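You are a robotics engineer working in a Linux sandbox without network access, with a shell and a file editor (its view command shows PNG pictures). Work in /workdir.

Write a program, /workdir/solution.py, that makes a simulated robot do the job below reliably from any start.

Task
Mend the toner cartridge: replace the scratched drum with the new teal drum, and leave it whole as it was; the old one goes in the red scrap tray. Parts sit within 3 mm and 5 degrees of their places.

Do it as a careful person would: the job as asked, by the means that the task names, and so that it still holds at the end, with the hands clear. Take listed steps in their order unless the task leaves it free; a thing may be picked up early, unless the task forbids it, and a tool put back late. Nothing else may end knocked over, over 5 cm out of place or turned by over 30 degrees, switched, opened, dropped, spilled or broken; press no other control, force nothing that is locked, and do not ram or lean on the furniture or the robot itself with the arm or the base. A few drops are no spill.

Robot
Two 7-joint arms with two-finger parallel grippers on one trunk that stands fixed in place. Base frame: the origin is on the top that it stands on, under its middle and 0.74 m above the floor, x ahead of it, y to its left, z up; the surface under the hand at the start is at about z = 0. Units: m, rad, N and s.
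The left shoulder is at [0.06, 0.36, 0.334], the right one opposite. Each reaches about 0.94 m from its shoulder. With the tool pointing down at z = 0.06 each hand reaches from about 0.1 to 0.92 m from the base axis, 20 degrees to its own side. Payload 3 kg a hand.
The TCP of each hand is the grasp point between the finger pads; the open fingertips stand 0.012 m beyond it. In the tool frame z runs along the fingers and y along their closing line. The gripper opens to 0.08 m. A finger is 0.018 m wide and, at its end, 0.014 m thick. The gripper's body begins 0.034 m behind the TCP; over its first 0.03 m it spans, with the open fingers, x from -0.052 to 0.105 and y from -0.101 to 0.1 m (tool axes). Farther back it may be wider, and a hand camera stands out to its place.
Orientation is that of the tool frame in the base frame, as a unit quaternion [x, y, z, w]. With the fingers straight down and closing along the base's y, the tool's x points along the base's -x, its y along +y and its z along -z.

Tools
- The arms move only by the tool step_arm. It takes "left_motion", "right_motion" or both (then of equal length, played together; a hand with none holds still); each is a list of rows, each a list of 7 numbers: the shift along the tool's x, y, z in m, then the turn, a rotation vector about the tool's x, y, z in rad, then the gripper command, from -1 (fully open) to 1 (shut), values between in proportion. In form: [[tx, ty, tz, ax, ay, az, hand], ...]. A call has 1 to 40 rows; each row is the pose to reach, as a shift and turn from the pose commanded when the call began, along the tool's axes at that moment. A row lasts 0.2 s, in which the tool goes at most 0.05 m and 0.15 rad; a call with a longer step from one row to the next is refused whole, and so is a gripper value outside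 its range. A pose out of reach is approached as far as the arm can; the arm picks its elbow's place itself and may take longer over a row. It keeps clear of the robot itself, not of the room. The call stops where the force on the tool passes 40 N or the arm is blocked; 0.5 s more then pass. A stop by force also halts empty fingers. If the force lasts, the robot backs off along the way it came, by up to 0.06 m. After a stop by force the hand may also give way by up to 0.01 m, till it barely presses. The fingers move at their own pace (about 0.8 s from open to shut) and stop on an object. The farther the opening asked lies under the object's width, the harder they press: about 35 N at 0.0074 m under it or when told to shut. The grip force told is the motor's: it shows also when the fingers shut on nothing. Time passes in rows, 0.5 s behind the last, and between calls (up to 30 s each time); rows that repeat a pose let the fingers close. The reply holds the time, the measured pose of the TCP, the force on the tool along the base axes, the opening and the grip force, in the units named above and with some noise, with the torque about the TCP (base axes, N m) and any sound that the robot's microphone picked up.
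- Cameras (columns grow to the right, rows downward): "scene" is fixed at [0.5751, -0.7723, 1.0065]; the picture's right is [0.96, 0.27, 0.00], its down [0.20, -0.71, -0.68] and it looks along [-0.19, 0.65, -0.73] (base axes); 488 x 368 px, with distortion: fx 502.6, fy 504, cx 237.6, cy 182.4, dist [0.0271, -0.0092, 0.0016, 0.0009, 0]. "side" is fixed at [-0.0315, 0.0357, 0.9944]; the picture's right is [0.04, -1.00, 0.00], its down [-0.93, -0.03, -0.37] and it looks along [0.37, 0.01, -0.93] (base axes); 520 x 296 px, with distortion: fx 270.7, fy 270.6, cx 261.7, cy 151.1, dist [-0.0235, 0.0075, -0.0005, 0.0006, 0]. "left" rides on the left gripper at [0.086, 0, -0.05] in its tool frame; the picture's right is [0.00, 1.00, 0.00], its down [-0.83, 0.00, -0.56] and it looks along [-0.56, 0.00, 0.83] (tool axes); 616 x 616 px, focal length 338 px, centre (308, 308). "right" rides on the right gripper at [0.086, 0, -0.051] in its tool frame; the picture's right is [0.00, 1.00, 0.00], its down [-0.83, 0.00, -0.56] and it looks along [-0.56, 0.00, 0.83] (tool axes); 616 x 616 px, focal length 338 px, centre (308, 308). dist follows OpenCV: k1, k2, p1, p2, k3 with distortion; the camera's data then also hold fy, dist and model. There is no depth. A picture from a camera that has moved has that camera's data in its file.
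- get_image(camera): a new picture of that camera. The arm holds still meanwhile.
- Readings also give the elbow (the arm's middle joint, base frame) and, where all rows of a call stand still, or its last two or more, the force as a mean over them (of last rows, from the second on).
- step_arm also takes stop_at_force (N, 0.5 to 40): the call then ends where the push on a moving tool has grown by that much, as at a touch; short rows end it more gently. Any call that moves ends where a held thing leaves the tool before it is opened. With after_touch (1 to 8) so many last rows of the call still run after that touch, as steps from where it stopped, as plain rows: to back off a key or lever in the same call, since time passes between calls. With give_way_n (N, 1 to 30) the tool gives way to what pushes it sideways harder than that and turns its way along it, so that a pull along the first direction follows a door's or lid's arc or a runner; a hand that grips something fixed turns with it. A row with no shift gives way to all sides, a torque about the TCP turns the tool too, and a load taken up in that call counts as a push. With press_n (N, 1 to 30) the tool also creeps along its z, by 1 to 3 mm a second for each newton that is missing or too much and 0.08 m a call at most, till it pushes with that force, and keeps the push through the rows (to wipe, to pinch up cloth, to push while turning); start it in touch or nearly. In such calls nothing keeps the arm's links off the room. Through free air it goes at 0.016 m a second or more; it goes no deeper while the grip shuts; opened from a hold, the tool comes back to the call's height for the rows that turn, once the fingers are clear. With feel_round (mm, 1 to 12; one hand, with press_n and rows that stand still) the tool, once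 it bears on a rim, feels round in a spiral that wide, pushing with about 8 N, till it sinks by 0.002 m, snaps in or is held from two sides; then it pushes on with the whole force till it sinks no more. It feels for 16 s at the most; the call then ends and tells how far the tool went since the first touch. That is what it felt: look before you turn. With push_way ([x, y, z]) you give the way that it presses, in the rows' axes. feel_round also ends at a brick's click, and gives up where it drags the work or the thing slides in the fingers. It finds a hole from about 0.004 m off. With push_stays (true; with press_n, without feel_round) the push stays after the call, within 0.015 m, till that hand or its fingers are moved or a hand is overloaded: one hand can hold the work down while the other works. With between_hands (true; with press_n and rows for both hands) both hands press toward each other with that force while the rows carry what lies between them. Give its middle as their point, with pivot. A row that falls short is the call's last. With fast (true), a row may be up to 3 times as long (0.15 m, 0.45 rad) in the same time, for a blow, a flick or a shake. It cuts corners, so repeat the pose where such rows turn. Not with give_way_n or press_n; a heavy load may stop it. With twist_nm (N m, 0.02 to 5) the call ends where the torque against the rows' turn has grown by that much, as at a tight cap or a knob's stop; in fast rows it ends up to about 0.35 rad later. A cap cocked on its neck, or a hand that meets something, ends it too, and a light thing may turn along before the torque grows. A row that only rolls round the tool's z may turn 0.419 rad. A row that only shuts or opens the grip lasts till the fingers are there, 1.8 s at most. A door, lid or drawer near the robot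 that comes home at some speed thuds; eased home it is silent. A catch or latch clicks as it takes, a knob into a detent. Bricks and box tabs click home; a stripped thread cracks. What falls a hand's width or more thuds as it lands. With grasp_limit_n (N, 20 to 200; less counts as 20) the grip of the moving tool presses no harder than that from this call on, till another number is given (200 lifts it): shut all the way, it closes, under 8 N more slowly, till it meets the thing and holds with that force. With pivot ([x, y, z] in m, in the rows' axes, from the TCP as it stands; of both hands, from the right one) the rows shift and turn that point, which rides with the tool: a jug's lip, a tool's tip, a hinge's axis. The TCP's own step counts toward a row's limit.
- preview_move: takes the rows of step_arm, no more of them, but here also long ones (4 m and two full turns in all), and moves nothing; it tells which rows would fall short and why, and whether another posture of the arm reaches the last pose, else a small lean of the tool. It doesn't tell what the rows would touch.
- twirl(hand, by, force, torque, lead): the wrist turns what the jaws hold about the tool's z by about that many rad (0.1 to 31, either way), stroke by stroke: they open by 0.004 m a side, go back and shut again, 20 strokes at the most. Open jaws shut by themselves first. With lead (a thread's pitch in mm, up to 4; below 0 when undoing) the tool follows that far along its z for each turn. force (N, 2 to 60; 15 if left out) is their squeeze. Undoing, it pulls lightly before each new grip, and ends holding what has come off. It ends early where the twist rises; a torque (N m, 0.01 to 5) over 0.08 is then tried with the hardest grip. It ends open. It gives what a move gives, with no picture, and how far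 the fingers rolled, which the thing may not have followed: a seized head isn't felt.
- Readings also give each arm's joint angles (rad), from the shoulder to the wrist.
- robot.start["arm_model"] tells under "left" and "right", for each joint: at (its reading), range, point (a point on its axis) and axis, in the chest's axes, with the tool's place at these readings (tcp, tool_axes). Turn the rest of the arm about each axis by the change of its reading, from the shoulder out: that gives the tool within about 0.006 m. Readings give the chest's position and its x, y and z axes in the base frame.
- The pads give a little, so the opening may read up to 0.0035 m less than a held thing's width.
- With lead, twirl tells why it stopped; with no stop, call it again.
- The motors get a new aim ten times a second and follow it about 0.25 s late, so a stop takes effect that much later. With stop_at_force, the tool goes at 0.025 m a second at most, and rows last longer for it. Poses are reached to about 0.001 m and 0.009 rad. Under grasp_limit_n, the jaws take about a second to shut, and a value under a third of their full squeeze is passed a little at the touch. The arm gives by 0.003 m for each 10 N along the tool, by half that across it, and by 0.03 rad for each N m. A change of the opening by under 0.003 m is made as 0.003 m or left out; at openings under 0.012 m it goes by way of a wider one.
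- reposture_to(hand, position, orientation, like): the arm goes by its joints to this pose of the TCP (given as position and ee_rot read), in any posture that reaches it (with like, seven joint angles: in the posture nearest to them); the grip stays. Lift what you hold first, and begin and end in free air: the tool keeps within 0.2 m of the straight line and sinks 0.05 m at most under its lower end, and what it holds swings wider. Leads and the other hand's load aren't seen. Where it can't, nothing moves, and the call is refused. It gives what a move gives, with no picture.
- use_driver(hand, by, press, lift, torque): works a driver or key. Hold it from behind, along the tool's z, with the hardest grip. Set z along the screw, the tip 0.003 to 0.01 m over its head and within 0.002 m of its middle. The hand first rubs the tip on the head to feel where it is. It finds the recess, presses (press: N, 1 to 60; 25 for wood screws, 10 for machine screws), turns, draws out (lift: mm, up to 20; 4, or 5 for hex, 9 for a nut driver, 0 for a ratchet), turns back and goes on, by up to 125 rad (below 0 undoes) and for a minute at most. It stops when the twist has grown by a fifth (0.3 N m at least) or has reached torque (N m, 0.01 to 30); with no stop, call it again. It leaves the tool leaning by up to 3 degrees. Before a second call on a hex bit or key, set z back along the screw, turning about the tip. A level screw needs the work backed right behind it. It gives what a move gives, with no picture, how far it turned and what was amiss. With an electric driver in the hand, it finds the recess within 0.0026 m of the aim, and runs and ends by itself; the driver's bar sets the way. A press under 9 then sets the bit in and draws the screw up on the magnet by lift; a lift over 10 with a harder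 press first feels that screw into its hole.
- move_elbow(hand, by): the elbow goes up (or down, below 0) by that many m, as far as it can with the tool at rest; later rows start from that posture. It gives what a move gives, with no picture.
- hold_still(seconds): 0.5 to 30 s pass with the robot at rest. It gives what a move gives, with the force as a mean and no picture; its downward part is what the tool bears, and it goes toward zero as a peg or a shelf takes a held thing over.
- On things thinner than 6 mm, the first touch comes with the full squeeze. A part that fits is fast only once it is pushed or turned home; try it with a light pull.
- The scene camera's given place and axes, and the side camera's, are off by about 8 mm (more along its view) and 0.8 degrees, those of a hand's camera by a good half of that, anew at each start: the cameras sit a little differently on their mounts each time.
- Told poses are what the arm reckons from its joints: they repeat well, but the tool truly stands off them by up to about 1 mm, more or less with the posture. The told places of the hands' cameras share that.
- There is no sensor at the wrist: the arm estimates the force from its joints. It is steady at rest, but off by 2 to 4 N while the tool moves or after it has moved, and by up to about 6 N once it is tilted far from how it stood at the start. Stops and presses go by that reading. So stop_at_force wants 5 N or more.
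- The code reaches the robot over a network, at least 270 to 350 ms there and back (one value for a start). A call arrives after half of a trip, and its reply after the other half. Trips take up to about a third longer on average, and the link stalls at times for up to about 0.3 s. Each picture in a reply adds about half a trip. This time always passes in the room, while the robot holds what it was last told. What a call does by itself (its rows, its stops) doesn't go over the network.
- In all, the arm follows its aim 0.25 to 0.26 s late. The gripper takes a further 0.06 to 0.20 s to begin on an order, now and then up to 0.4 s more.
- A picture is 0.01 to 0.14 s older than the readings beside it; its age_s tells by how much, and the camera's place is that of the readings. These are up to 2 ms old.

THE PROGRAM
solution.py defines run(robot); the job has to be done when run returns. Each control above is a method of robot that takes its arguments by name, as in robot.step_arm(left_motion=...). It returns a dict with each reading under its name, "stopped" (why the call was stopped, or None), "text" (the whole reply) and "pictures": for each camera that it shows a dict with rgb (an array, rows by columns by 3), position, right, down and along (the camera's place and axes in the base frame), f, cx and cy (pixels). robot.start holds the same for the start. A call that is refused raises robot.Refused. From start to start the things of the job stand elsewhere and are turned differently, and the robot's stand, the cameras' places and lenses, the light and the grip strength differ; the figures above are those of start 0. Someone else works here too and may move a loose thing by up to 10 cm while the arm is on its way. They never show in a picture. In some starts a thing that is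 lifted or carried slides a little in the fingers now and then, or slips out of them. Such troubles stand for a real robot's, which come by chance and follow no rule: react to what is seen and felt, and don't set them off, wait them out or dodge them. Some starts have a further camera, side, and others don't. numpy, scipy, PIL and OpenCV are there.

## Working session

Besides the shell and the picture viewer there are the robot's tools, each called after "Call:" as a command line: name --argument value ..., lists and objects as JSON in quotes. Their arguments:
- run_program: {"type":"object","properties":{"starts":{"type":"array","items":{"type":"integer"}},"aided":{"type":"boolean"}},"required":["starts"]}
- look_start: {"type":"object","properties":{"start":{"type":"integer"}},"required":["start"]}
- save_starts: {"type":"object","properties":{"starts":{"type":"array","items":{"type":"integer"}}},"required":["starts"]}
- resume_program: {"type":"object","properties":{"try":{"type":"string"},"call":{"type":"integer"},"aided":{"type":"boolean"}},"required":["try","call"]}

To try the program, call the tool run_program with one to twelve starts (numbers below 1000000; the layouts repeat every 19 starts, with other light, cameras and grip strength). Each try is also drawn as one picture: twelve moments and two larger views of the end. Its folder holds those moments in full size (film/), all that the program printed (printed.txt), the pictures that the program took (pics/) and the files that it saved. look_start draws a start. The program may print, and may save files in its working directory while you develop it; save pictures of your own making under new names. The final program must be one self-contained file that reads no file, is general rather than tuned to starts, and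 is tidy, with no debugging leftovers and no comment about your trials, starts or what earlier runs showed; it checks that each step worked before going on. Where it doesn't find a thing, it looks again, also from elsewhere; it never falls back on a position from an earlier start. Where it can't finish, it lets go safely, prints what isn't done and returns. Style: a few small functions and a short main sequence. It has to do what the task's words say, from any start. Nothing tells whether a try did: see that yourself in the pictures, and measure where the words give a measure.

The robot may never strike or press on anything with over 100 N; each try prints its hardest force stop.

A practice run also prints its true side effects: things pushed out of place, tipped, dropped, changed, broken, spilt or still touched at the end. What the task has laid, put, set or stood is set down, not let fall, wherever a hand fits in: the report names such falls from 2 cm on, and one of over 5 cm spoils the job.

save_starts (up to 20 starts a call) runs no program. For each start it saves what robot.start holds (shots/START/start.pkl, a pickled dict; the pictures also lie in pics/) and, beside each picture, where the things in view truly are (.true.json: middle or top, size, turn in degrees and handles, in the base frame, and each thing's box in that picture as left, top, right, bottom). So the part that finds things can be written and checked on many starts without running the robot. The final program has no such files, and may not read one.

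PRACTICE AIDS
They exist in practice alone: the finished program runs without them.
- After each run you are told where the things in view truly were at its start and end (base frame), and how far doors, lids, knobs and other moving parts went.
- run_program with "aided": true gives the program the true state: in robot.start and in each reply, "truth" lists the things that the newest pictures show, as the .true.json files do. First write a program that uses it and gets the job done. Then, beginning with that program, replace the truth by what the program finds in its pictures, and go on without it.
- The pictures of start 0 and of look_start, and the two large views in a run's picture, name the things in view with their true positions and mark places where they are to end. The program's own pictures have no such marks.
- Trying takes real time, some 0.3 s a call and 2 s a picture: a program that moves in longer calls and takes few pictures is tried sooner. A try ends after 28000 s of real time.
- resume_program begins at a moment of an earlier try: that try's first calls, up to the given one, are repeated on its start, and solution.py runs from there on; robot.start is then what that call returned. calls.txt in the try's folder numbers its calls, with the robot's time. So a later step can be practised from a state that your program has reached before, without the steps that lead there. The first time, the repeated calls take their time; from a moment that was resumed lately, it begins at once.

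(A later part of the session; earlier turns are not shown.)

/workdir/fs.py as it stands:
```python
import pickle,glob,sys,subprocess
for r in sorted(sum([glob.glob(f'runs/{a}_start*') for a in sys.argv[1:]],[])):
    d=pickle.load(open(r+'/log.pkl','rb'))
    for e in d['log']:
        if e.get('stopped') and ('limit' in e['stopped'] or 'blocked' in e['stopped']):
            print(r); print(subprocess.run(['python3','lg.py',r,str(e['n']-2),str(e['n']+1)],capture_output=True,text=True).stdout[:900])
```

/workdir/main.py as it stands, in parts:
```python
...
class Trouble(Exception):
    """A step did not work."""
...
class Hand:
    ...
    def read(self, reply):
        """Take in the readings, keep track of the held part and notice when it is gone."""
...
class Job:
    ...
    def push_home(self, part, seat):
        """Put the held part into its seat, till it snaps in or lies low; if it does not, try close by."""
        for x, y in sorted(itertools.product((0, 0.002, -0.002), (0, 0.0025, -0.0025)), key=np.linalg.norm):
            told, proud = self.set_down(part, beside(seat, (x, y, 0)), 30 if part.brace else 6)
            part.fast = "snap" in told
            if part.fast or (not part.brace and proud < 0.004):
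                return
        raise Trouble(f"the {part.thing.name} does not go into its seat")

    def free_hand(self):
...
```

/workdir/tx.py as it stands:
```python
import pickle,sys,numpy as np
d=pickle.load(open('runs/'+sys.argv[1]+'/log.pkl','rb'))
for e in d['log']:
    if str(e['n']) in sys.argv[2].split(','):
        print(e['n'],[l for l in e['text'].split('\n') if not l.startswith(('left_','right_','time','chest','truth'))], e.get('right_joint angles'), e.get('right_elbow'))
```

Call:
run_program --starts '[304,305,306,307,308,309,310,311,312,313,314,317]' --aided true

```text
start 304: the program ran to its end; ended at 473 s after 274 calls; force stops 0; side effects: none; picture: runs/047_start304/film.png
truly, at the start (base frame, m): new teal drum middle [0.338, 0.096, 0.026], turned -84.0 degrees; bearing cap middle [0.198, 0.173, 0.046], turned -90.0 degrees; bearing cap middle [0.198, -0.093, 0.046], turned -90.0 degrees; drum guard middle [0.207, 0.04, 0.057], turned -90.0 degrees; scratched drum middle [0.198, 0.04, 0.034], turned -90.0 degrees; tray top [0.438, 0.04, 0.004], turned -90.0 degrees; cartridge leaflet middle [0.611, 0.096, 0.133], turned -92.0 degrees; key chart middle [0.529, -0.41, 0.133], turned -90.0 degrees; drum cradle middle [0.338, 0.096, 0.012], turned -84.0 degrees; red scrap tray middle [0.438, 0.04, 0.015], turned -90.0 degrees; six key cap middle [0.334, -0.208, 0.014], turned -90.0 degrees; lock key cap middle [0.334, -0.25, 0.014], turned -90.0 degrees; point key cap middle [0.334, -0.292, 0.014], turned -90.0 degrees; zero key cap middle [0.292, -0.2, 0.014], turned -90.0 degrees; minus key cap middle [0.292, -0.25, 0.014], turned -90.0 degrees
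truly, at the end (base frame, m): new teal drum middle [0.195, 0.042, 0.034], turned -90.0 degrees; bearing cap middle [0.194, 0.175, 0.046], turned -90.0 degrees; bearing cap middle [0.194, -0.091, 0.046], turned -90.0 degrees; drum guard middle [0.203, 0.042, 0.057], turned -90.0 degrees; scratched drum middle [0.433, 0.04, 0.017], turned -90.0 degrees; tray top [0.438, 0.04, 0.004], turned -90.0 degrees; refilled toner cartridge middle [0.223, 0.042, 0.025], turned -90.0 degrees; drum cradle middle [0.338, 0.096, 0.012], turned -84.0 degrees; red scrap tray middle [0.438, 0.04, 0.015], turned -90.0 degrees; cartridge leaflet middle [0.611, 0.096, 0.133], turned -92.0 degrees; zero key cap middle [0.292, -0.2, 0.014], turned -90.0 degrees; back key cap middle [0.25, -0.208, 0.014], turned -90.0 degrees; six key cap middle [0.334, -0.208, 0.014], turned -90.0 degrees; minus key cap middle [0.292, -0.25, 0.014], turned -90.0 degrees; eight key cap middle [0.25, -0.25, 0.014], turned -90.0 degrees; lock key cap middle [0.334, -0.25, 0.014], turned -90.0 degrees
The cartridge is mended.

start 305: the program ran to its end; ended at 556 s after 307 calls; force stops 0; side effects: none; picture: runs/047_start305/film.png
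truly, at the start (base frame, m): new teal drum middle [0.242, 0.133, 0.026], turned -96.0 degrees; bearing cap middle [0.098, 0.223, 0.046], turned -90.0 degrees; bearing cap middle [0.098, -0.043, 0.046], turned -90.0 degrees; drum guard middle [0.107, 0.09, 0.057], turned -90.0 degrees; scratched drum middle [0.098, 0.09, 0.034], turned -90.0 degrees; tray top [0.338, 0.09, 0.004], turned -90.0 degrees; cartridge leaflet middle [0.511, 0.126, 0.133], turned -87.0 degrees; red scrap tray middle [0.338, 0.09, 0.015], turned -90.0 degrees
truly, at the end (base frame, m): new teal drum middle [0.099, 0.089, 0.034], turned -91.0 degrees; bearing cap middle [0.101, 0.221, 0.046], turned -91.0 degrees; bearing cap middle [0.097, -0.045, 0.046], turned -91.0 degrees; drum guard middle [0.108, 0.088, 0.057], turned -91.0 degrees; scratched drum middle [0.335, 0.088, 0.017], turned -90.0 degrees; tray top [0.338, 0.09, 0.004], turned -90.0 degrees; red scrap tray middle [0.338, 0.09, 0.015], turned -90.0 degrees; drum cradle middle [0.242, 0.133, 0.012], turned -96.0 degrees; refilled toner cartridge middle [0.128, 0.088, 0.025], turned -91.0 degrees; cartridge leaflet middle [0.511, 0.126, 0.133], turned -87.0 degrees; six key cap middle [0.234, -0.158, 0.014], turned -90.0 degrees; zero key cap middle [0.192, -0.15, 0.014], turned -90.0 degrees; back key cap middle [0.15, -0.158, 0.014], turned -90.0 degrees; lock key cap middle [0.234, -0.2, 0.014], turned -90.0 degrees; minus key cap middle [0.192, -0.2, 0.014], turned -90.0 degrees; key drying rack middle [0.196, -0.2, 0.007], turned -90.0 degrees
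The cartridge is mended.

start 306: the program ran to its end; ended at 494 s after 286 calls; force stops 1, the hardest at 40 N; side effects: none; picture: runs/047_start306/film.png
truly, at the start (base frame, m): new teal drum middle [0.323, 0.107, 0.026], turned -90.0 degrees; bearing cap middle [0.198, 0.223, 0.046], turned -90.0 degrees; bearing cap middle [0.198, -0.043, 0.046], turned -90.0 degrees; drum guard middle [0.207, 0.09, 0.057], turned -90.0 degrees; scratched drum middle [0.198, 0.09, 0.034], turned -90.0 degrees; tray top [0.438, 0.09, 0.004], turned -90.0 degrees; cartridge leaflet middle [0.61, 0.09, 0.133], turned -90.0 degrees; six key cap middle [0.334, -0.158, 0.014], turned -90.0 degrees; red scrap tray middle [0.438, 0.09, 0.015], turned -90.0 degrees; lock key cap middle [0.334, -0.2, 0.014], turned -90.0 degrees; zero key cap middle [0.292, -0.15, 0.014], turned -90.0 degrees; key chart middle [0.529, -0.36, 0.133], turned -90.0 degrees; point key cap middle [0.334, -0.242, 0.014], turned -90.0 degrees; minus key cap middle [0.292, -0.2, 0.014], turned -90.0 degrees; key drying rack middle [0.296, -0.2, 0.007], turned -90.0 degrees; back key cap middle [0.25, -0.158, 0.014], turned -90.0 degrees
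truly, at the end (base frame, m): new teal drum middle [0.196, 0.092, 0.034], turned -90.0 degrees; bearing cap middle [0.196, 0.225, 0.046], turned -90.0 degrees; bearing cap middle [0.196, -0.041, 0.046], turned -90.0 degrees; drum guard middle [0.205, 0.092, 0.057], turned -90.0 degrees; scratched drum middle [0.434, 0.09, 0.017], turned -90.0 degrees; tray top [0.438, 0.09, 0.004], turned -90.0 degrees; refilled toner cartridge middle [0.224, 0.092, 0.025], turned -90.0 degrees; drum cradle middle [0.323, 0.107, 0.012], turned -90.0 degrees; red scrap tray middle [0.438, 0.09, 0.015], turned -90.0 degrees; zero key cap middle [0.292, -0.15, 0.014], turned -90.0 degrees; back key cap middle [0.25, -0.158, 0.014], turned -90.0 degrees; six key cap middle [0.334, -0.158, 0.014], turned -90.0 degrees; cartridge leaflet middle [0.61, 0.09, 0.133], turned -90.0 degrees; minus key cap middle [0.292, -0.2, 0.014], turned -90.0 degrees; eight key cap middle [0.25, -0.2, 0.014], turned -90.0 degrees; lock key cap middle [0.334, -0.2, 0.014], turned -90.0 degrees
Trying again: the right hand stopped in row 1 (right hand): the force on the tool passed its limit at 40 N (the readings are from after the stop); the commanded pose is now the measured one
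The cartridge is mended.

start 307: the program ran to its end; ended at 505 s after 295 calls; force stops 0; side effects: none; picture: runs/047_start307/film.png
truly, at the start (base frame, m): new teal drum middle [0.33, 0.019, 0.026], turned -95.0 degrees; bearing cap middle [0.198, 0.173, 0.046], turned -90.0 degrees; bearing cap middle [0.198, -0.093, 0.046], turned -90.0 degrees; drum guard middle [0.207, 0.04, 0.057], turned -90.0 degrees; scratched drum middle [0.198, 0.04, 0.034], turned -90.0 degrees; tray top [0.438, 0.04, 0.004], turned -90.0 degrees; key chart middle [0.529, -0.41, 0.133], turned -90.0 degrees; cartridge leaflet middle [0.611, 0.045, 0.133], turned -88.0 degrees; six key cap middle [0.334, -0.208, 0.014], turned -90.0 degrees; lock key cap middle [0.334, -0.25, 0.014], turned -90.0 degrees; point key cap middle [0.334, -0.292, 0.014], turned -90.0 degrees; zero key cap middle [0.292, -0.2, 0.014], turned -90.0 degrees; red scrap tray middle [0.438, 0.04, 0.015], turned -90.0 degrees; minus key cap middle [0.292, -0.25, 0.014], turned -90.0 degrees; key drying rack middle [0.296, -0.25, 0.007], turned -90.0 degrees; two key cap middle [0.292, -0.292, 0.014], turned -90.0 degrees
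truly, at the end (base frame, m): new teal drum middle [0.199, 0.042, 0.034], turned -91.0 degrees; bearing cap middle [0.202, 0.175, 0.046], turned -91.0 degrees; bearing cap middle [0.197, -0.091, 0.046], turned -91.0 degrees; drum guard middle [0.209, 0.042, 0.057], turned -91.0 degrees; scratched drum middle [0.434, 0.04, 0.017], turned -90.0 degrees; tray top [0.438, 0.04, 0.004], turned -90.0 degrees; refilled toner cartridge middle [0.228, 0.042, 0.025], turned -91.0 degrees; drum cradle middle [0.331, 0.019, 0.012], turned -96.0 degrees; red scrap tray middle [0.438, 0.04, 0.015], turned -90.0 degrees; cartridge leaflet middle [0.611, 0.045, 0.133], turned -88.0 degrees; zero key cap middle [0.292, -0.2, 0.014], turned -90.0 degrees; back key cap middle [0.25, -0.208, 0.014], turned -90.0 degrees; six key cap middle [0.334, -0.208, 0.014], turned -90.0 degrees; minus key cap middle [0.292, -0.25, 0.014], turned -90.0 degrees; eight key cap middle [0.25, -0.25, 0.014], turned -90.0 degrees; lock key cap middle [0.334, -0.25, 0.014], turned -90.0 degrees
Trying again: the new drum slipped out of the fingers
The cartridge is mended.

start 308: the program ran to its end; ended at 480 s after 278 calls; force stops 0; side effects: none; picture: runs/047_start308/film.png
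truly, at the start (base frame, m): new teal drum middle [0.338, 0.012, 0.026], turned -85.0 degrees; bearing cap middle [0.198, 0.173, 0.046], turned -90.0 degrees; bearing cap middle [0.198, -0.093, 0.046], turned -90.0 degrees; drum guard middle [0.207, 0.04, 0.057], turned -90.0 degrees; scratched drum middle [0.198, 0.04, 0.034], turned -90.0 degrees; tray top [0.438, 0.04, 0.004], turned -90.0 degrees; cartridge leaflet middle [0.604, 0.075, 0.133], turned -88.0 degrees; key chart middle [0.529, -0.41, 0.133], turned -90.0 degrees; red scrap tray middle [0.438, 0.04, 0.015], turned -90.0 degrees; six key cap middle [0.334, -0.208, 0.014], turned -90.0 degrees; lock key cap middle [0.334, -0.25, 0.014], turned -90.0 degrees; point key cap middle [0.334, -0.292, 0.014], turned -90.0 degrees; zero key cap middle [0.292, -0.2, 0.014], turned -90.0 degrees; minus key cap middle [0.292, -0.25, 0.014], turned -90.0 degrees
truly, at the end (base frame, m): new teal drum middle [0.2, 0.038, 0.034], turned -90.0 degrees; bearing cap middle [0.199, 0.171, 0.046], turned -89.0 degrees; bearing cap middle [0.201, -0.095, 0.046], turned -90.0 degrees; drum guard middle [0.209, 0.038, 0.057], turned -89.0 degrees; scratched drum middle [0.433, 0.041, 0.017], turned -90.0 degrees; tray top [0.438, 0.04, 0.004], turned -90.0 degrees; refilled toner cartridge middle [0.229, 0.038, 0.025], turned -90.0 degrees; drum cradle middle [0.338, 0.012, 0.012], turned -85.0 degrees; red scrap tray middle [0.438, 0.04, 0.015], turned -90.0 degrees; cartridge leaflet middle [0.604, 0.075, 0.133], turned -88.0 degrees; zero key cap middle [0.292, -0.2, 0.014], turned -90.0 degrees; back key cap middle [0.25, -0.208, 0.014], turned -90.0 degrees; six key cap middle [0.334, -0.208, 0.014], turned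 -90.0 degrees; minus key cap middle [0.292, -0.25, 0.014], turned -90.0 degrees; eight key cap middle [0.25, -0.25, 0.014], turned -90.0 degrees; lock key cap middle [0.334, -0.25, 0.014], turned -90.0 degrees
The cartridge is mended.

start 309: the program ran to its end; ended at 595 s after 325 calls; force stops 0; side effects: none; picture: runs/047_start309/film.png
truly, at the start (base frame, m): new teal drum middle [0.277, 0.048, 0.026], turned -90.0 degrees; bearing cap middle [0.148, 0.223, 0.046], turned -90.0 degrees; bearing cap middle [0.148, -0.043, 0.046], turned -90.0 degrees; drum guard middle [0.157, 0.09, 0.057], turned -90.0 degrees; scratched drum middle [0.148, 0.09, 0.034], turned -90.0 degrees; tray top [0.388, 0.09, 0.004], turned -90.0 degrees; cartridge leaflet middle [0.555, 0.131, 0.133], turned -87.0 degrees; red scrap tray middle [0.388, 0.09, 0.015], turned -90.0 degrees; drum cradle middle [0.277, 0.048, 0.012], turned -90.0 degrees; six key cap middle [0.284, -0.158, 0.014], turned -90.0 degrees; zero key cap middle [0.242, -0.15, 0.014], turned -90.0 degrees; lock key cap middle [0.284, -0.2, 0.014], turned -90.0 degrees; refilled toner cartridge middle [0.177, 0.09, 0.025], turned -90.0 degrees; key chart middle [0.479, -0.36, 0.133], turned -90.0 degrees; minus key cap middle [0.242, -0.2, 0.014], turned -90.0 degrees; point key cap middle [0.284, -0.242, 0.014], turned -90.0 degrees
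truly, at the end (base frame, m): new teal drum middle [0.146, 0.089, 0.034], turned -90.0 degrees; bearing cap middle [0.147, 0.221, 0.046], turned -90.0 degrees; bearing cap middle [0.145, -0.045, 0.046], turned -90.0 degrees; drum guard middle [0.155, 0.088, 0.057], turned -90.0 degrees; scratched drum middle [0.383, 0.089, 0.017], turned -90.0 degrees; tray top [0.388, 0.09, 0.004], turned -90.0 degrees; refilled toner cartridge middle [0.174, 0.088, 0.025], turned -90.0 degrees; drum cradle middle [0.277, 0.048, 0.012], turned -90.0 degrees; red scrap tray middle [0.388, 0.09, 0.015], turned -90.0 degrees; cartridge leaflet middle [0.555, 0.131, 0.133], turned -87.0 degrees; zero key cap middle [0.242, -0.15, 0.014], turned -90.0 degrees; six key cap middle [0.284, -0.158, 0.014], turned -90.0 degrees; back key cap middle [0.2, -0.158, 0.014], turned -90.0 degrees; lock key cap middle [0.284, -0.2, 0.014], turned -90.0 degrees; minus key cap middle [0.242, -0.2, 0.014], turned -90.0 degrees; eight key cap middle [0.2, -0.2, 0.014], turned -90.0 degrees
Trying again: the fingers missed the guard
The cartridge is mended.

start 310: the program ran to its end; ended at 531 s after 323 calls; force stops 0; side effects: none; picture: runs/047_start310/film.png
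truly, at the start (base frame, m): new teal drum middle [0.23, 0.029, 0.026], turned -93.0 degrees; bearing cap middle [0.098, 0.223, 0.046], turned -90.0 degrees; bearing cap middle [0.098, -0.043, 0.046], turned -90.0 degrees; drum guard middle [0.107, 0.09, 0.057], turned -90.0 degrees; scratched drum middle [0.098, 0.09, 0.034], turned -90.0 degrees; tray top [0.338, 0.09, 0.004], turned -90.0 degrees; cartridge leaflet middle [0.521, 0.089, 0.133], turned -88.0 degrees; red scrap tray middle [0.338, 0.09, 0.015], turned -90.0 degrees
truly, at the end (base frame, m): new teal drum middle [0.097, 0.09, 0.034], turned -90.0 degrees; bearing cap middle [0.099, 0.222, 0.046], turned -91.0 degrees; bearing cap middle [0.096, -0.044, 0.046], turned -91.0 degrees; drum guard middle [0.106, 0.089, 0.057], turned -90.0 degrees; scratched drum middle [0.334, 0.089, 0.017], turned -90.0 degrees; tray top [0.338, 0.09, 0.004], turned -90.0 degrees; red scrap tray middle [0.338, 0.09, 0.015], turned -90.0 degrees; drum cradle middle [0.23, 0.029, 0.012], turned -93.0 degrees; refilled toner cartridge middle [0.126, 0.089, 0.025], turned -91.0 degrees; cartridge leaflet middle [0.521, 0.089, 0.133], turned -88.0 degrees; six key cap middle [0.234, -0.158, 0.014], turned -90.0 degrees; zero key cap middle [0.192, -0.15, 0.014], turned -90.0 degrees; back key cap middle [0.15, -0.158, 0.014], turned -90.0 degrees; lock key cap middle [0.234, -0.2, 0.014], turned -90.0 degrees; minus key cap middle [0.192, -0.2, 0.014], turned -90.0 degrees; key drying rack middle [0.196, -0.2, 0.007], turned -90.0 degrees
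The cartridge is mended.

start 311: the program ran to its end; ended at 501 s after 297 calls; force stops 0; side effects: none; picture: runs/047_start311/film.png
truly, at the start (base frame, m): new teal drum middle [0.338, 0.066, 0.026], turned -87.0 degrees; bearing cap middle [0.198, 0.173, 0.046], turned -90.0 degrees; bearing cap middle [0.198, -0.093, 0.046], turned -90.0 degrees; drum guard middle [0.207, 0.04, 0.057], turned -90.0 degrees; scratched drum middle [0.198, 0.04, 0.034], turned -90.0 degrees; tray top [0.438, 0.04, 0.004], turned -90.0 degrees; cartridge leaflet middle [0.596, 0.048, 0.133], turned -91.0 degrees; key chart middle [0.529, -0.41, 0.133], turned -90.0 degrees; red scrap tray middle [0.438, 0.04, 0.015], turned -90.0 degrees
truly, at the end (base frame, m): new teal drum middle [0.195, 0.039, 0.034], turned -90.0 degrees; bearing cap middle [0.195, 0.173, 0.046], turned -90.0 degrees; bearing cap middle [0.195, -0.093, 0.046], turned -90.0 degrees; drum guard middle [0.204, 0.04, 0.057], turned -90.0 degrees; scratched drum middle [0.433, 0.04, 0.017], turned -90.0 degrees; tray top [0.438, 0.04, 0.004], turned -90.0 degrees; refilled toner cartridge middle [0.224, 0.04, 0.025], turned -90.0 degrees; drum cradle middle [0.338, 0.066, 0.012], turned -87.0 degrees; red scrap tray middle [0.438, 0.04, 0.015], turned -90.0 degrees; cartridge leaflet middle [0.596, 0.048, 0.133], turned -91.0 degrees; zero key cap middle [0.292, -0.2, 0.014], turned -90.0 degrees; back key cap middle [0.25, -0.208, 0.014], turned -90.0 degrees; six key cap middle [0.334, -0.208, 0.014], turned -90.0 degrees; minus key cap middle [0.292, -0.25, 0.014], turned -90.0 degrees; eight key cap middle [0.25, -0.25, 0.014], turned -90.0 degrees; lock key cap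 middle [0.334, -0.25, 0.014], turned -90.0 degrees
Trying again: the fingers missed the guard
The cartridge is mended.

start 312: the program ran to its end; ended at 540 s after 319 calls; force stops 0; side effects: none; picture: runs/047_start312/film.png
truly, at the start (base frame, m): new teal drum middle [0.347, 0.104, 0.026], turned -90.0 degrees; bearing cap middle [0.198, 0.173, 0.046], turned -90.0 degrees; bearing cap middle [0.198, -0.093, 0.046], turned -90.0 degrees; drum guard middle [0.207, 0.04, 0.057], turned -90.0 degrees; scratched drum middle [0.198, 0.04, 0.034], turned -90.0 degrees; tray top [0.438, 0.04, 0.004], turned -90.0 degrees; cartridge leaflet middle [0.604, 0.067, 0.133], turned -92.0 degrees; key chart middle [0.529, -0.41, 0.133], turned -90.0 degrees; red scrap tray middle [0.438, 0.04, 0.015], turned -90.0 degrees; drum cradle middle [0.347, 0.104, 0.012], turned -90.0 degrees
truly, at the end (base frame, m): new teal drum middle [0.197, 0.04, 0.034], turned -90.0 degrees; bearing cap middle [0.198, 0.173, 0.046], turned -90.0 degrees; bearing cap middle [0.197, -0.093, 0.046], turned -91.0 degrees; drum guard middle [0.207, 0.04, 0.057], turned -90.0 degrees; scratched drum middle [0.434, 0.04, 0.017], turned -90.0 degrees; tray top [0.438, 0.04, 0.004], turned -90.0 degrees; refilled toner cartridge middle [0.226, 0.04, 0.025], turned -90.0 degrees; drum cradle middle [0.349, 0.104, 0.012], turned -89.0 degrees; red scrap tray middle [0.438, 0.04, 0.015], turned -90.0 degrees; cartridge leaflet middle [0.604, 0.067, 0.133], turned -92.0 degrees; zero key cap middle [0.292, -0.2, 0.014], turned -90.0 degrees; back key cap middle [0.25, -0.208, 0.014], turned -90.0 degrees; six key cap middle [0.334, -0.208, 0.014], turned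 -90.0 degrees; minus key cap middle [0.292, -0.25, 0.014], turned -90.0 degrees; eight key cap middle [0.25, -0.25, 0.014], turned -90.0 degrees; lock key cap middle [0.334, -0.25, 0.014], turned -90.0 degrees
Trying again: the old drum slipped out of the fingers
Trying again: the old drum lies where it cannot be gripped
The cartridge is mended.

start 313: the program ran to its end; ended at 610 s after 346 calls; force stops 0; side effects: none; picture: runs/047_start313/film.png
truly, at the start (base frame, m): new teal drum middle [0.328, 0.076, 0.026], turned -87.0 degrees; bearing cap middle [0.198, 0.173, 0.046], turned -90.0 degrees; bearing cap middle [0.198, -0.093, 0.046], turned -90.0 degrees; drum guard middle [0.207, 0.04, 0.057], turned -90.0 degrees; tray top [0.438, 0.04, 0.004], turned -90.0 degrees; cartridge leaflet middle [0.617, 0.097, 0.133], turned -88.0 degrees; key chart middle [0.529, -0.41, 0.133], turned -90.0 degrees; six key cap middle [0.334, -0.208, 0.014], turned -90.0 degrees; red scrap tray middle [0.438, 0.04, 0.015], turned -90.0 degrees; lock key cap middle [0.334, -0.25, 0.014], turned -90.0 degrees; point key cap middle [0.334, -0.292, 0.014], turned -90.0 degrees; zero key cap middle [0.292, -0.2, 0.014], turned -90.0 degrees; minus key cap middle [0.292, -0.25, 0.014], turned -90.0 degrees; key drying rack middle [0.296, -0.25, 0.007], turned -90.0 degrees; two key cap middle [0.292, -0.292, 0.014], turned -90.0 degrees; drum cradle middle [0.328, 0.076, 0.012], turned -87.0 degrees
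truly, at the end (base frame, m): new teal drum middle [0.202, 0.04, 0.034], turned -90.0 degrees; bearing cap middle [0.202, 0.173, 0.046], turned -91.0 degrees; bearing cap middle [0.201, -0.093, 0.046], turned -91.0 degrees; drum guard middle [0.211, 0.04, 0.057], turned -90.0 degrees; scratched drum middle [0.433, 0.04, 0.017], turned -90.0 degrees; tray top [0.438, 0.04, 0.004], turned -90.0 degrees; refilled toner cartridge middle [0.23, 0.039, 0.025], turned -90.0 degrees; drum cradle middle [0.327, 0.076, 0.012], turned -87.0 degrees; red scrap tray middle [0.438, 0.04, 0.015], turned -90.0 degrees; cartridge leaflet middle [0.617, 0.097, 0.133], turned -88.0 degrees; zero key cap middle [0.292, -0.2, 0.014], turned -90.0 degrees; back key cap middle [0.25, -0.208, 0.014], turned -90.0 degrees; six key cap middle [0.334, -0.208, 0.014], turned -90.0 degrees; minus key cap middle [0.292, -0.25, 0.014], turned -90.0 degrees; eight key cap middle [0.25, -0.25, 0.014], turned -90.0 degrees; lock key cap middle [0.334, -0.25, 0.014], turned -90.0 degrees
Trying again: the fingers missed the guard
Trying again: the guard does not go into its seat
The cartridge is mended.

start 314: the program ran to its end; ended at 534 s after 302 calls; force stops 0; side effects: none; picture: runs/047_start314/film.png
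truly, at the start (base frame, m): new teal drum middle [0.335, 0.1, 0.026], turned -96.0 degrees; bearing cap middle [0.198, 0.273, 0.046], turned -90.0 degrees; bearing cap middle [0.198, 0.007, 0.046], turned -90.0 degrees; drum guard middle [0.207, 0.14, 0.057], turned -90.0 degrees; scratched drum middle [0.198, 0.14, 0.034], turned -90.0 degrees; tray top [0.438, 0.14, 0.004], turned -90.0 degrees; cartridge leaflet middle [0.624, 0.143, 0.133], turned -89.0 degrees; red scrap tray middle [0.438, 0.14, 0.015], turned -90.0 degrees; drum cradle middle [0.335, 0.1, 0.012], turned -96.0 degrees; six key cap middle [0.334, -0.108, 0.014], turned -90.0 degrees; refilled toner cartridge middle [0.227, 0.14, 0.025], turned -90.0 degrees; zero key cap middle [0.292, -0.1, 0.014], turned -90.0 degrees; lock key cap middle [0.334, -0.15, 0.014], turned -90.0 degrees; minus key cap middle [0.292, -0.15, 0.014], turned -90.0 degrees; point key cap middle [0.334, -0.192, 0.014], turned -90.0 degrees; key chart middle [0.529, -0.31, 0.133], turned -90.0 degrees
truly, at the end (base frame, m): new teal drum middle [0.198, 0.141, 0.034], turned -90.0 degrees; bearing cap middle [0.199, 0.273, 0.046], turned -91.0 degrees; bearing cap middle [0.197, 0.007, 0.046], turned -90.0 degrees; drum guard middle [0.207, 0.14, 0.057], turned -90.0 degrees; scratched drum middle [0.434, 0.138, 0.017], turned -90.0 degrees; tray top [0.438, 0.14, 0.004], turned -90.0 degrees; refilled toner cartridge middle [0.226, 0.14, 0.025], turned -90.0 degrees; drum cradle middle [0.336, 0.1, 0.012], turned -96.0 degrees; zero key cap middle [0.292, -0.1, 0.014], turned -90.0 degrees; red scrap tray middle [0.438, 0.14, 0.015], turned -90.0 degrees; back key cap middle [0.25, -0.108, 0.014], turned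 -90.0 degrees; six key cap middle [0.334, -0.108, 0.014], turned -90.0 degrees; minus key cap middle [0.292, -0.15, 0.014], turned -90.0 degrees; eight key cap middle [0.25, -0.15, 0.014], turned -90.0 degrees; lock key cap middle [0.334, -0.15, 0.014], turned -90.0 degrees; key drying rack middle [0.296, -0.15, 0.007], turned -90.0 degrees
The cartridge is mended.

start 317: the program ran to its end; ended at 475 s after 282 calls; force stops 0; side effects: none; picture: runs/047_start317/film.png
truly, at the start (base frame, m): new teal drum middle [0.117, 0.003, 0.013], turned -95.0 degrees; bearing cap middle [0.198, 0.173, 0.046], turned -90.0 degrees; bearing cap middle [0.198, -0.093, 0.046], turned -90.0 degrees; drum guard middle [0.207, 0.04, 0.057], turned -90.0 degrees; scratched drum middle [0.198, 0.04, 0.034], turned -90.0 degrees; tray top [0.438, 0.04, 0.004], turned -90.0 degrees; key chart middle [0.529, -0.41, 0.133], turned -90.0 degrees; six key cap middle [0.334, -0.208, 0.014], turned -90.0 degrees; lock key cap middle [0.334, -0.25, 0.014], turned -90.0 degrees; cartridge leaflet middle [0.601, 0.091, 0.133], turned -92.0 degrees; point key cap middle [0.334, -0.292, 0.014], turned -90.0 degrees; zero key cap middle [0.292, -0.2, 0.014], turned -90.0 degrees; red scrap tray middle [0.438, 0.04, 0.015], turned -90.0 degrees; minus key cap middle [0.292, -0.25, 0.014], turned -90.0 degrees; key drying rack middle [0.296, -0.25, 0.007], turned -90.0 degrees; two key cap middle [0.292, -0.292, 0.014], turned -90.0 degrees
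truly, at the end (base frame, m): new teal drum middle [0.197, 0.041, 0.034], turned -90.0 degrees; bearing cap middle [0.198, 0.174, 0.046], turned -90.0 degrees; bearing cap middle [0.196, -0.092, 0.046], turned -90.0 degrees; drum guard middle [0.206, 0.041, 0.057], turned -90.0 degrees; scratched drum middle [0.434, 0.04, 0.017], turned -90.0 degrees; tray top [0.438, 0.04, 0.004], turned -90.0 degrees; refilled toner cartridge middle [0.225, 0.041, 0.025], turned -90.0 degrees; drum cradle middle [0.338, 0.04, 0.012], turned -90.0 degrees; red scrap tray middle [0.438, 0.04, 0.015], turned -90.0 degrees; cartridge leaflet middle [0.601, 0.091, 0.133], turned -92.0 degrees; zero key cap middle [0.292, -0.2, 0.014], turned -90.0 degrees; back key cap middle [0.25, -0.208, 0.014], turned -90.0 degrees; six key cap middle [0.334, -0.208, 0.014], turned -90.0 degrees; minus key cap middle [0.292, -0.25, 0.014], turned -90.0 degrees; eight key cap middle [0.25, -0.25, 0.014], turned -90.0 degrees; lock key cap middle [0.334, -0.25, 0.014], turned -90.0 degrees
The cartridge is mended.
```

```bash
cd /workdir && python3 fs.py 047 | cut -c1-260; python3 slips.py 047 | grep -v "carries$" | cut -c1-140; echo; python3 lg.py runs/047_start313 262 346 | grep -v "withdra\|reaches" | cut -c1-190
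```

```text
runs/047_start306
46 74s bring>grasp>hover>move R [206.5  90.9  89.2] e[0.1 0.5 0.2] o34.6 F[ 0 -1  0] 
47 77s bring>grasp>feel R [206.6  89.7  67.1] e[ 0.2 -0.7  0.1] o34.6 F[-2 -4  3] 
48 78s bring>grasp>jaws R [206.7  90.1  67.3] e[0.1 0.4 0.2] o20.9 F[ 0 -2  0] STOP in row 1 ( C[198. 224.  46.] -90/0 C[198. -42.  46.] -90/0 G[207.  91.  57.] -90/0 O[197.  91.  34.] -90/15 B[226.  91.  25.] -90/0
49 80s free_ha>release>jaws R [206.7  90.1  67.3] e[0. 0. 0.] o28.8 F[ 0 -2  1] 

047_start307 9 carries 
     DROP  drum n187 t+2 bring>lift>move at[330.  19.  27.] -95/4 
     slide g cap n261 t+4 down>hover>travel>move d[-0.5 -0.1  3.7] tilt0
047_start308 8 carries 
     slide guard n56 t+18 bring>pull_off>feel d[-0.3  0.1  5.9] tilt0 
     slide  drum n153 t+6 ng>set_down>hover>move d[-0.6  0.8  3.2] tilt15 
     slide  drum n184 t+4 down>hover>travel>move d[ 0.   0.2 -2.5] tilt7
047_start312 9 carries 
     DROP  drum n152 t+4 down>hover>travel>move at[292.  45.  13.] -90/102

262 443s bring>grasp>hover>move R [105.   81.1  48.2] e[ 0.9  0.4 -0.2] o35.3 F[ 0 -1  1]  G[134. 168.  15.] -90/0
263 446s bring>grasp>feel R [103.6  80.7  26.6] e[-0.5  0.   0.2] o35.3 F[1 0 2] 
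264 448s bring>grasp>jaws R [103.5  80.6  26.6] e[-0.1 -0.1  0. ] o0.0 F[1 0 2] 
265 450s bring>grasp>release>jaws R [103.5  80.6  26.6] e[0. 0. 0.] o34.9 F[1 0 2] 
266 451s bring>grasp>release>move R [103.4  79.9  66.1] e[-0.  -0.8 -0.5] o34.9 F[ 0  1 -2] 
283 473s bring>grasp>hover>travel>move R [133.  168.4  57.9] e[-0.3  0.1 -0.9] o35.5 F[ 0 -1  1] 
284 475s bring>grasp>hover>move R [133.9 168.2  49. ] e[ 0.6 -0.1  0.2] o35.5 F[ 0 -1  1] 
285 477s bring>grasp>feel R [133.  168.6  28.5] e[-0.3  0.3  1.7] o35.5 F[ 0 -1  6]  N[196.  41.  34.] -90/15 C[196. 173.  46.] -91/0 C[195. -93.  46.] -91/0 B[224.  40.  25.] -90/0
286 479s bring>grasp>jaws R [133.2 167.7  26.3] e[ 0.2 -0.9 -2.2] o13.5 F[1 0 2]  G[133. 169.  15.] -90/0
287 481s bring>lift>move R [149.5 149.2  28.3] e[-0.6  0.3 -0. ] o13.5 F[-1  1  0]  N[201.  40.  34.] -90/15 C[202. 172.  46.] -91/0 C[201. -94.  46.] -91/0 G[149. 150.  17.] -90/0 B[230.  3
288 483s bring>lift>move R [149.9 149.   53.8] e[ 0.4 -0.2  0.5] o13.5 F[ 1 -1 -2]  N[202.  39.  34.] -90/15 C[203. 172.  46.] -91/0 G[150. 150.  42.] -90/0 B[230.  38.  25.] -90/0
289 485s bring>push_ho>set_dow>hover>travel>move R [202.9  39.6  95.4] e[0.1 0.1 0.9] o13.5 F[-1  0  0]  N[202.  40.  34.] -90/15 G[203.  40.  84.] -91/1 B[231.  39.  25.] -90/0
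290 486s bring>push_ho>set_dow>hover>move R [202.2  39.9  83.7] e[-0.6  0.4 -0.8] o13.5 F[0 0 0]  G[202.  41.  72.] -90/0
291 492s bring>push_ho>set_dow>feel R [203.6  39.8  62.7] e[ 0.8  0.3 12.2] o13.7 F[1 0 1] STOP in row 23  G[203.  41.  51.] -90/2
292 493s bring>push_ho>set_dow>hover>travel>move R [202.5  41.1  94.2] e[-0.3 -0.4 -0.3] o13.7 F[0 0 1]  G[202.  42.  83.] -90/2
293 495s bring>push_ho>set_dow>hover>move R [202.4  41.5  84.4] e[-0.4 -0.  -0.1] o13.5 F[-1  0  2]  G[202.  42.  73.] -90/2
294 500s bring>push_ho>set_dow>feel R [203.4  42.4  62.8] e[ 0.6  0.9 12.3] o13.5 F[0 0 1] STOP in row 23  G[203.  43.  51.] -90/2
295 502s bring>push_ho>set_dow>hover>travel>move R [202.4  36.6  94.1] e[-0.4 -0.9 -0.4] o13.5 F[ 0 -1  1]  G[202.  38.  83.] -90/1
296 503s bring>push_ho>set_dow>hover>move R [202.8  37.8  84.4] e[-0.   0.3 -0.1] o13.5 F[ 1 -1  1]  G[203.  38.  73.] -90/2
297 508s bring>push_ho>set_dow>feel R [202.7  38.3  62.5] e[-0.1  0.8 12. ] o13.5 F[ 0 -1  2] STOP in row 23  C[202. -94.  46.] -91/0 G[203.  39.  51.] -90/2
298 510s bring>push_ho>set_dow>hover>travel>move R [199.9  38.9  94.3] e[-0.4 -0.6 -0.2] o13.5 F[-1  0  1]  G[200.  40.  83.] -90/1
299 511s bring>push_ho>set_dow>hover>move R [199.7  39.   84.6] e[-0.6 -0.5  0.1] o13.5 F[ 0 -1  1]  G[200.  40.  73.] -90/1
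300 517s bring>push_ho>set_dow>feel R [201.6  40.   62.5] e[ 1.3  0.5 12. ] o13.5 F[0 0 2] STOP in row 23  G[201.  41.  51.] -90/2
301 518s bring>push_ho>set_dow>hover>travel>move R [204.4  39.8  95.1] e[-0.9  0.3  0.6] o13.5 F[ 1 -1  2]  G[204.  40.  84.] -90/1
302 520s bring>push_ho>set_dow>hover>move R [204.9  39.3  83.6] e[-0.4 -0.2 -0.9] o13.5 F[2 0 1]  G[205.  40.  72.] -90/1
303 525s bring>push_ho>set_dow>feel R [205.9  39.7  62.3] e[ 0.6  0.2 11.8] o13.5 F[-1 -1  3] STOP in row 23  G[206.  41.  51.] -90/2
304 526s bring>push_ho>set_dow>hover>travel>move R [200.   41.   94.3] e[-0.3 -0.5 -0.2] o13.5 F[ 0 -1  0]  G[200.  42.  83.] -90/1
305 528s bring>push_ho>set_dow>hover>move R [199.8  41.7  85.1] e[-0.5  0.2  0.6] o13.5 F[0 0 1]  G[200.  42.  74.] -90/1
306 533s bring>push_ho>set_dow>feel R [200.7  42.3  62.5] e[ 0.4  0.8 12. ] o13.5 F[ 0 -2  5] STOP in row 22  G[201.  43.  51.] -90/1
307 535s bring>push_ho>set_dow>hover>travel>move R [205.   40.6  94.6] e[-0.3 -0.9  0.1] o13.5 F[ 1 -1  0]  G[205.  41.  83.] -90/1
308 536s bring>push_ho>set_dow>hover>move R [205.9  41.4  84. ] e[ 0.6 -0.1 -0.5] o13.5 F[ 0 -2  1]  G[206.  42.  73.] -90/1
309 542s bring>push_ho>set_dow>feel R [205.3  42.   62.2] e[-0.   0.5 11.7] o13.7 F[1 0 2] STOP in row 23  G[205.  43.  51.] -90/2
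310 543s bring>push_ho>set_dow>hover>travel>move R [199.6  36.9  94.3] e[-0.7 -0.6 -0.2] o13.7 F[1 0 0]  N[203.  40.  34.] -90/15 G[200.  38.  83.] -90/2
311 544s bring>push_ho>set_dow>hover>move R [200.1  37.9  85.3] e[-0.2  0.4  0.8] o13.5 F[ 0 -1  1]  G[200.  39.  74.] -90/2
312 550s bring>push_ho>set_dow>feel R [200.9  38.6  62.5] e[ 0.6  1.1 12. ] o13.5 F[ 0 -2  3] STOP in row 22  G[201.  39.  51.] -90/2
313 551s bring>push_ho>set_dow>hover>travel>move R [204.4  36.2  93.9] e[-0.9 -1.3 -0.6] o13.5 F[ 0 -1  0]  G[205.  37.  83.] -90/1
314 553s bring>push_ho>set_dow>hover>move R [205.7  38.1  84.8] e[0.4 0.6 0.3] o13.5 F[-1 -1  1]  G[206.  39.  74.] -90/2
315 558s bring>push_ho>set_dow>feel R [205.5  37.5  62.2] e[ 0.2 -0.  11.7] o13.5 F[ 2 -1  2] STOP in row 23  G[205.  38.  51.] -90/2
316 560s free_ha>set_dow>hover>travel>move R [104.5  78.9  51.4] e[-0.5 -0.5 -1.1] o13.5 F[ 0 -1  0]  G[104.  79.  41.] -90/2
317 562s free_ha>set_dow>hover>move R [104.6  79.5  42.3] e[-0.4  0.1 -0.2] o13.5 F[ 1 -1  1]  G[105.  80.  32.] -90/2
318 566s free_ha>set_dow>feel R [105.9  79.4  25.6] e[0.9 0.  7.5] o13.5 F[2 0 2] STOP in row 15  G[106.  80.  15.] -90/0
319 567s free_ha>release>jaws R [105.8  79.3  25.6] e[-0.1 -0.1  0. ] o21.4 F[0 0 0] 
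320 569s free_ha>release>move R [105.6  79.1  65.2] e[-0.  -0.3 -0.4] o21.4 F[ 0  0 -1] 
335 587s bring>grasp>hover>travel>move R [104.   75.2  58.7] e[-1.3 -1.2  0.7] o35.1 F[ 0 -1  1] 
336 588s bring>grasp>hover>move R [105.9  77.3  47.8] e[ 0.6  0.9 -0.2] o35.1 F[0 0 2] 
337 591s bring>grasp>feel R [105.   80.5  26.5] e[-0.3  0.3  0.2] o35.1 F[ 0 -1  0] 
338 593s bring>grasp>jaws R [105.1  80.5  26.6] e[0.1 0.  0.1] o13.5 F[ 0 -1  2]  G[105.  80.  15.] -90/0
339 595s bring>lift>move R [105.4  80.1  51.5] e[ 0.3 -0.4 -0.1] o13.5 F[ 0  0 -1]  G[106.  80.  40.] -90/0
340 597s bring>push_ho>set_dow>hover>travel>move R [210.6  38.9  95.8] e[ 0.2 -0.5  0.5] o13.5 F[-1  0  0]  G[211.  39.  84.] -90/0
341 598s bring>push_ho>set_dow>hover>move R [209.7  40.1  85.2] e[-0.7  0.7 -0.1] o13.5 F[ 2  0 -1]  G[210.  40.  73.] -90/0
342 603s bring>push_ho>set_dow>feel R [210.4  40.6  68.5] e[-0.   1.2 17.2] o13.5 F[0 1 1] heard: snap STOP in row 18  N[202.  41.  34.] -90/15 C[202. 173.  46.] -91/0 C[201. -93.  46.] -91/
343 605s bring>release>jaws R [210.5  39.7  68.6] e[ 0.1 -0.9  0.1] o35.5 F[ 0 -1  0]  N[202.  40.  34.] -90/15 B[230.  39.  25.] -90/0
344 606s bring>release>move R [210.5  32.9 108.2] e[0.  0.4 0.3] o35.5 F[ 1  0 -2] 
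```

```bash
cd /workdir && python3 tx.py 047_start306 47,48 | cut -c1-900; cat fs.py; for n in 035 036 037 038 039 040 041 042 044; do python3 fs.py $n 2>/dev/null | grep "STOP\|runs" | grep -B1 "jaws.*STOP" | cut -c1-150; done
```

```text
47 ["right joints allow a turn about the tool's z of: [2.967, -4.014]"] [0.85, 0.347, 0.353, 2.468, -0.335, 0.36, -0.075] [0.1579, -0.206, 0.6051]
48 ["right joints allow a turn about the tool's z of: [2.967, -4.014]", 'stops so far: 1, the hardest at 40 N', 'stopped in row 1 (right hand): the force on the tool passed its limit at 40 N (the readings are from after the stop); the commanded pose is now the measured one'] [0.85, 0.347, 0.353, 2.466, -0.333, 0.365, -0.077] [0.1579, -0.206, 0.6051]
import pickle,glob,sys,subprocess
for r in sorted(sum([glob.glob(f'runs/{a}_start*') for a in sys.argv[1:]],[])):
    d=pickle.load(open(r+'/log.pkl','rb'))
    for e in d['log']:
        if e.get('stopped') and ('limit' in e['stopped'] or 'blocked' in e['stopped']):
            print(r); print(subprocess.run(['python3','lg.py',r,str(e['n']-2),str(e['n']+1)],capture_output=True,text=True).stdout[:900])
runs/040_start5
71 107s _bring_>bring>grasp>jaws R [156.3  44.7  67.3] e[ 0.6 -1.4  0.3] o13.6 F[ 1  0 -1] STOP in row 1 ( C[147. 178.  46.] -90/0 C[148. -88.  46.] -
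```

```bash
cd /workdir && python3 - <<'E'
s=open('main.py').read()
def rep(a,b):
    global s
    assert s.count(a)==1,(s.count(a),a)
    s=s.replace(a,b)
rep('''till it snaps in or lies low; if it does not, try close by."""''','''till it snaps in or lies low; as long as it lands on a rim, try close by."""''')
rep('''                return
        raise Trouble(f"the {part.thing.name} does not go into its seat")''','''                return
            if proud < -0.003:
                break
        raise Trouble(f"the {part.thing.name} does not go into its seat")''')
open('main.py','w').write(s)
E
for n in $(seq -f %03g 20 47); do python3 slips.py $n 2>/dev/null; done > o1.txt; grep -c carries o1.txt; awk '/carries/{r=$1} /DROP/{print r, $0}' o1.txt | cut -c1-120; grep slide o1.txt | awk '{print $2,$3}' | sed 's/n[0-9]*$//' | sort | uniq -c
```

```text
103
028_start0      DROP guard n29 t+14 uard_off>pull_off>move at[207.  40.  58.] -90/0
028_start1      DROP guard n47 t+27 ff>set_down>hover>move at[289. 410.  15.] 0/0
032_start0      DROP  drum n175 t+4 down>hover>travel>move at[211.  53.  43.] -96/173
033_start18      DROP guard n255 t+4 down>hover>travel>move at[103.  80.  15.] -90/0 
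033_start3      DROP  drum n179 t+4 down>hover>travel>move at[218.  37.  46.] -90/21 
033_start3      DROP  drum n215 t+2 bring>move at[219.  36.  45.] -90/4 
035_start1      DROP  drum n204 t+4 down>hover>travel>move at[99. 51. 48.] -88/69
035_start3      DROP  drum n154 t+4 down>hover>travel>move at[386.  38.  13.] -91/127
036_start2      DROP  drum n149 t+7 down>hover>travel>move at[360.  91.  13.] -91/82
036_start7      DROP  drum n161 t+7 down>hover>travel>move at[383.  41.  13.] -91/15
037_start11      DROP  drum n165 t+6 down>hover>travel>move at[258.  40.  79.] -90/17
037_start12      DROP  drum n159 t+7 down>hover>travel>move at[331.  38.  13.] -93/15 
037_start14      DROP  drum n195 t+6 down>hover>travel>move at[249.  49.  26.] -86/46 
037_start14      DROP  drum n212 t+2 bring>lift>move at[252.  46.  26.] -85/46 
037_start14      DROP guard n334 t+2 bring>lift>move at[322. 370.  15.] -60/0
037_start2      DROP  drum n159 t+7 down>hover>travel>move at[380.  92.  13.] -89/35
037_start4      DROP  drum n161 t+6 down>hover>travel>move at[297.  40.  13.] -87/69
037_start5      DROP  drum n176 t+6 down>hover>travel>move at[241.  46.  13.] -89/38 
037_start5      DROP  drum n219 t+3 down>hover>travel>move at[243. -29.  14.] -90/45 
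037_start6      DROP  drum n237 t+6 down>hover>travel>move at[211.  30.  24.] -83/67 
037_start6      DROP  drum n259 t+3 down>hover>travel>move at[214.  23.  22.] -81/72
037_start7      DROP  drum n171 t+7 down>hover>travel>move at[379.  39.  13.] -87/14
037_start8      DROP  drum n209 t+6 down>hover>travel>move at[294. 103.  13.] -90/43
037_start9      DROP  drum n195 t+7 down>hover>travel>move at[194.  72.  45.] -88/75
039_start6      DROP  drum n221 t+4 down>hover>travel>move at[231.  41.  27.] -93/3
040_start1      DROP  drum n230 t+4 down>hover>travel>move at[200. 140.  13.] -95/139
041_start11      DROP  drum n147 t+6 down>hover>travel>move at[256.  40.  79.] -89/15 
041_start4      DROP  drum n158 t+2 ing_mv>bring>lift>move at[198.  39.  34.] -90/15 
041_start4      DROP  drum n180 t+6 down>hover>travel>move at[294.  37.  13.] -88/14
041_start6      DROP  drum n187 t+4 down>hover>travel>move at[191.  71.  13.] -91/87 
041_start7      DROP  drum n191 t+7 down>hover>travel>move at[256.  69.  76.] -86/16
041_start8      DROP  drum n179 t+7 down>hover>travel>move at[293. 103.  13.] -89/1
046_start219      DROP  drum n198 t+2 bring>lift>move at[335. 100.  27.] -96/10
047_start307      DROP  drum n187 t+2 bring>lift>move at[330.  19.  27.] -95/4 
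047_start312      DROP  drum n152 t+4 down>hover>travel>move at[292.  45.  13.] -90/102
     14 drum 
     15 g cap
     34 guard 
```

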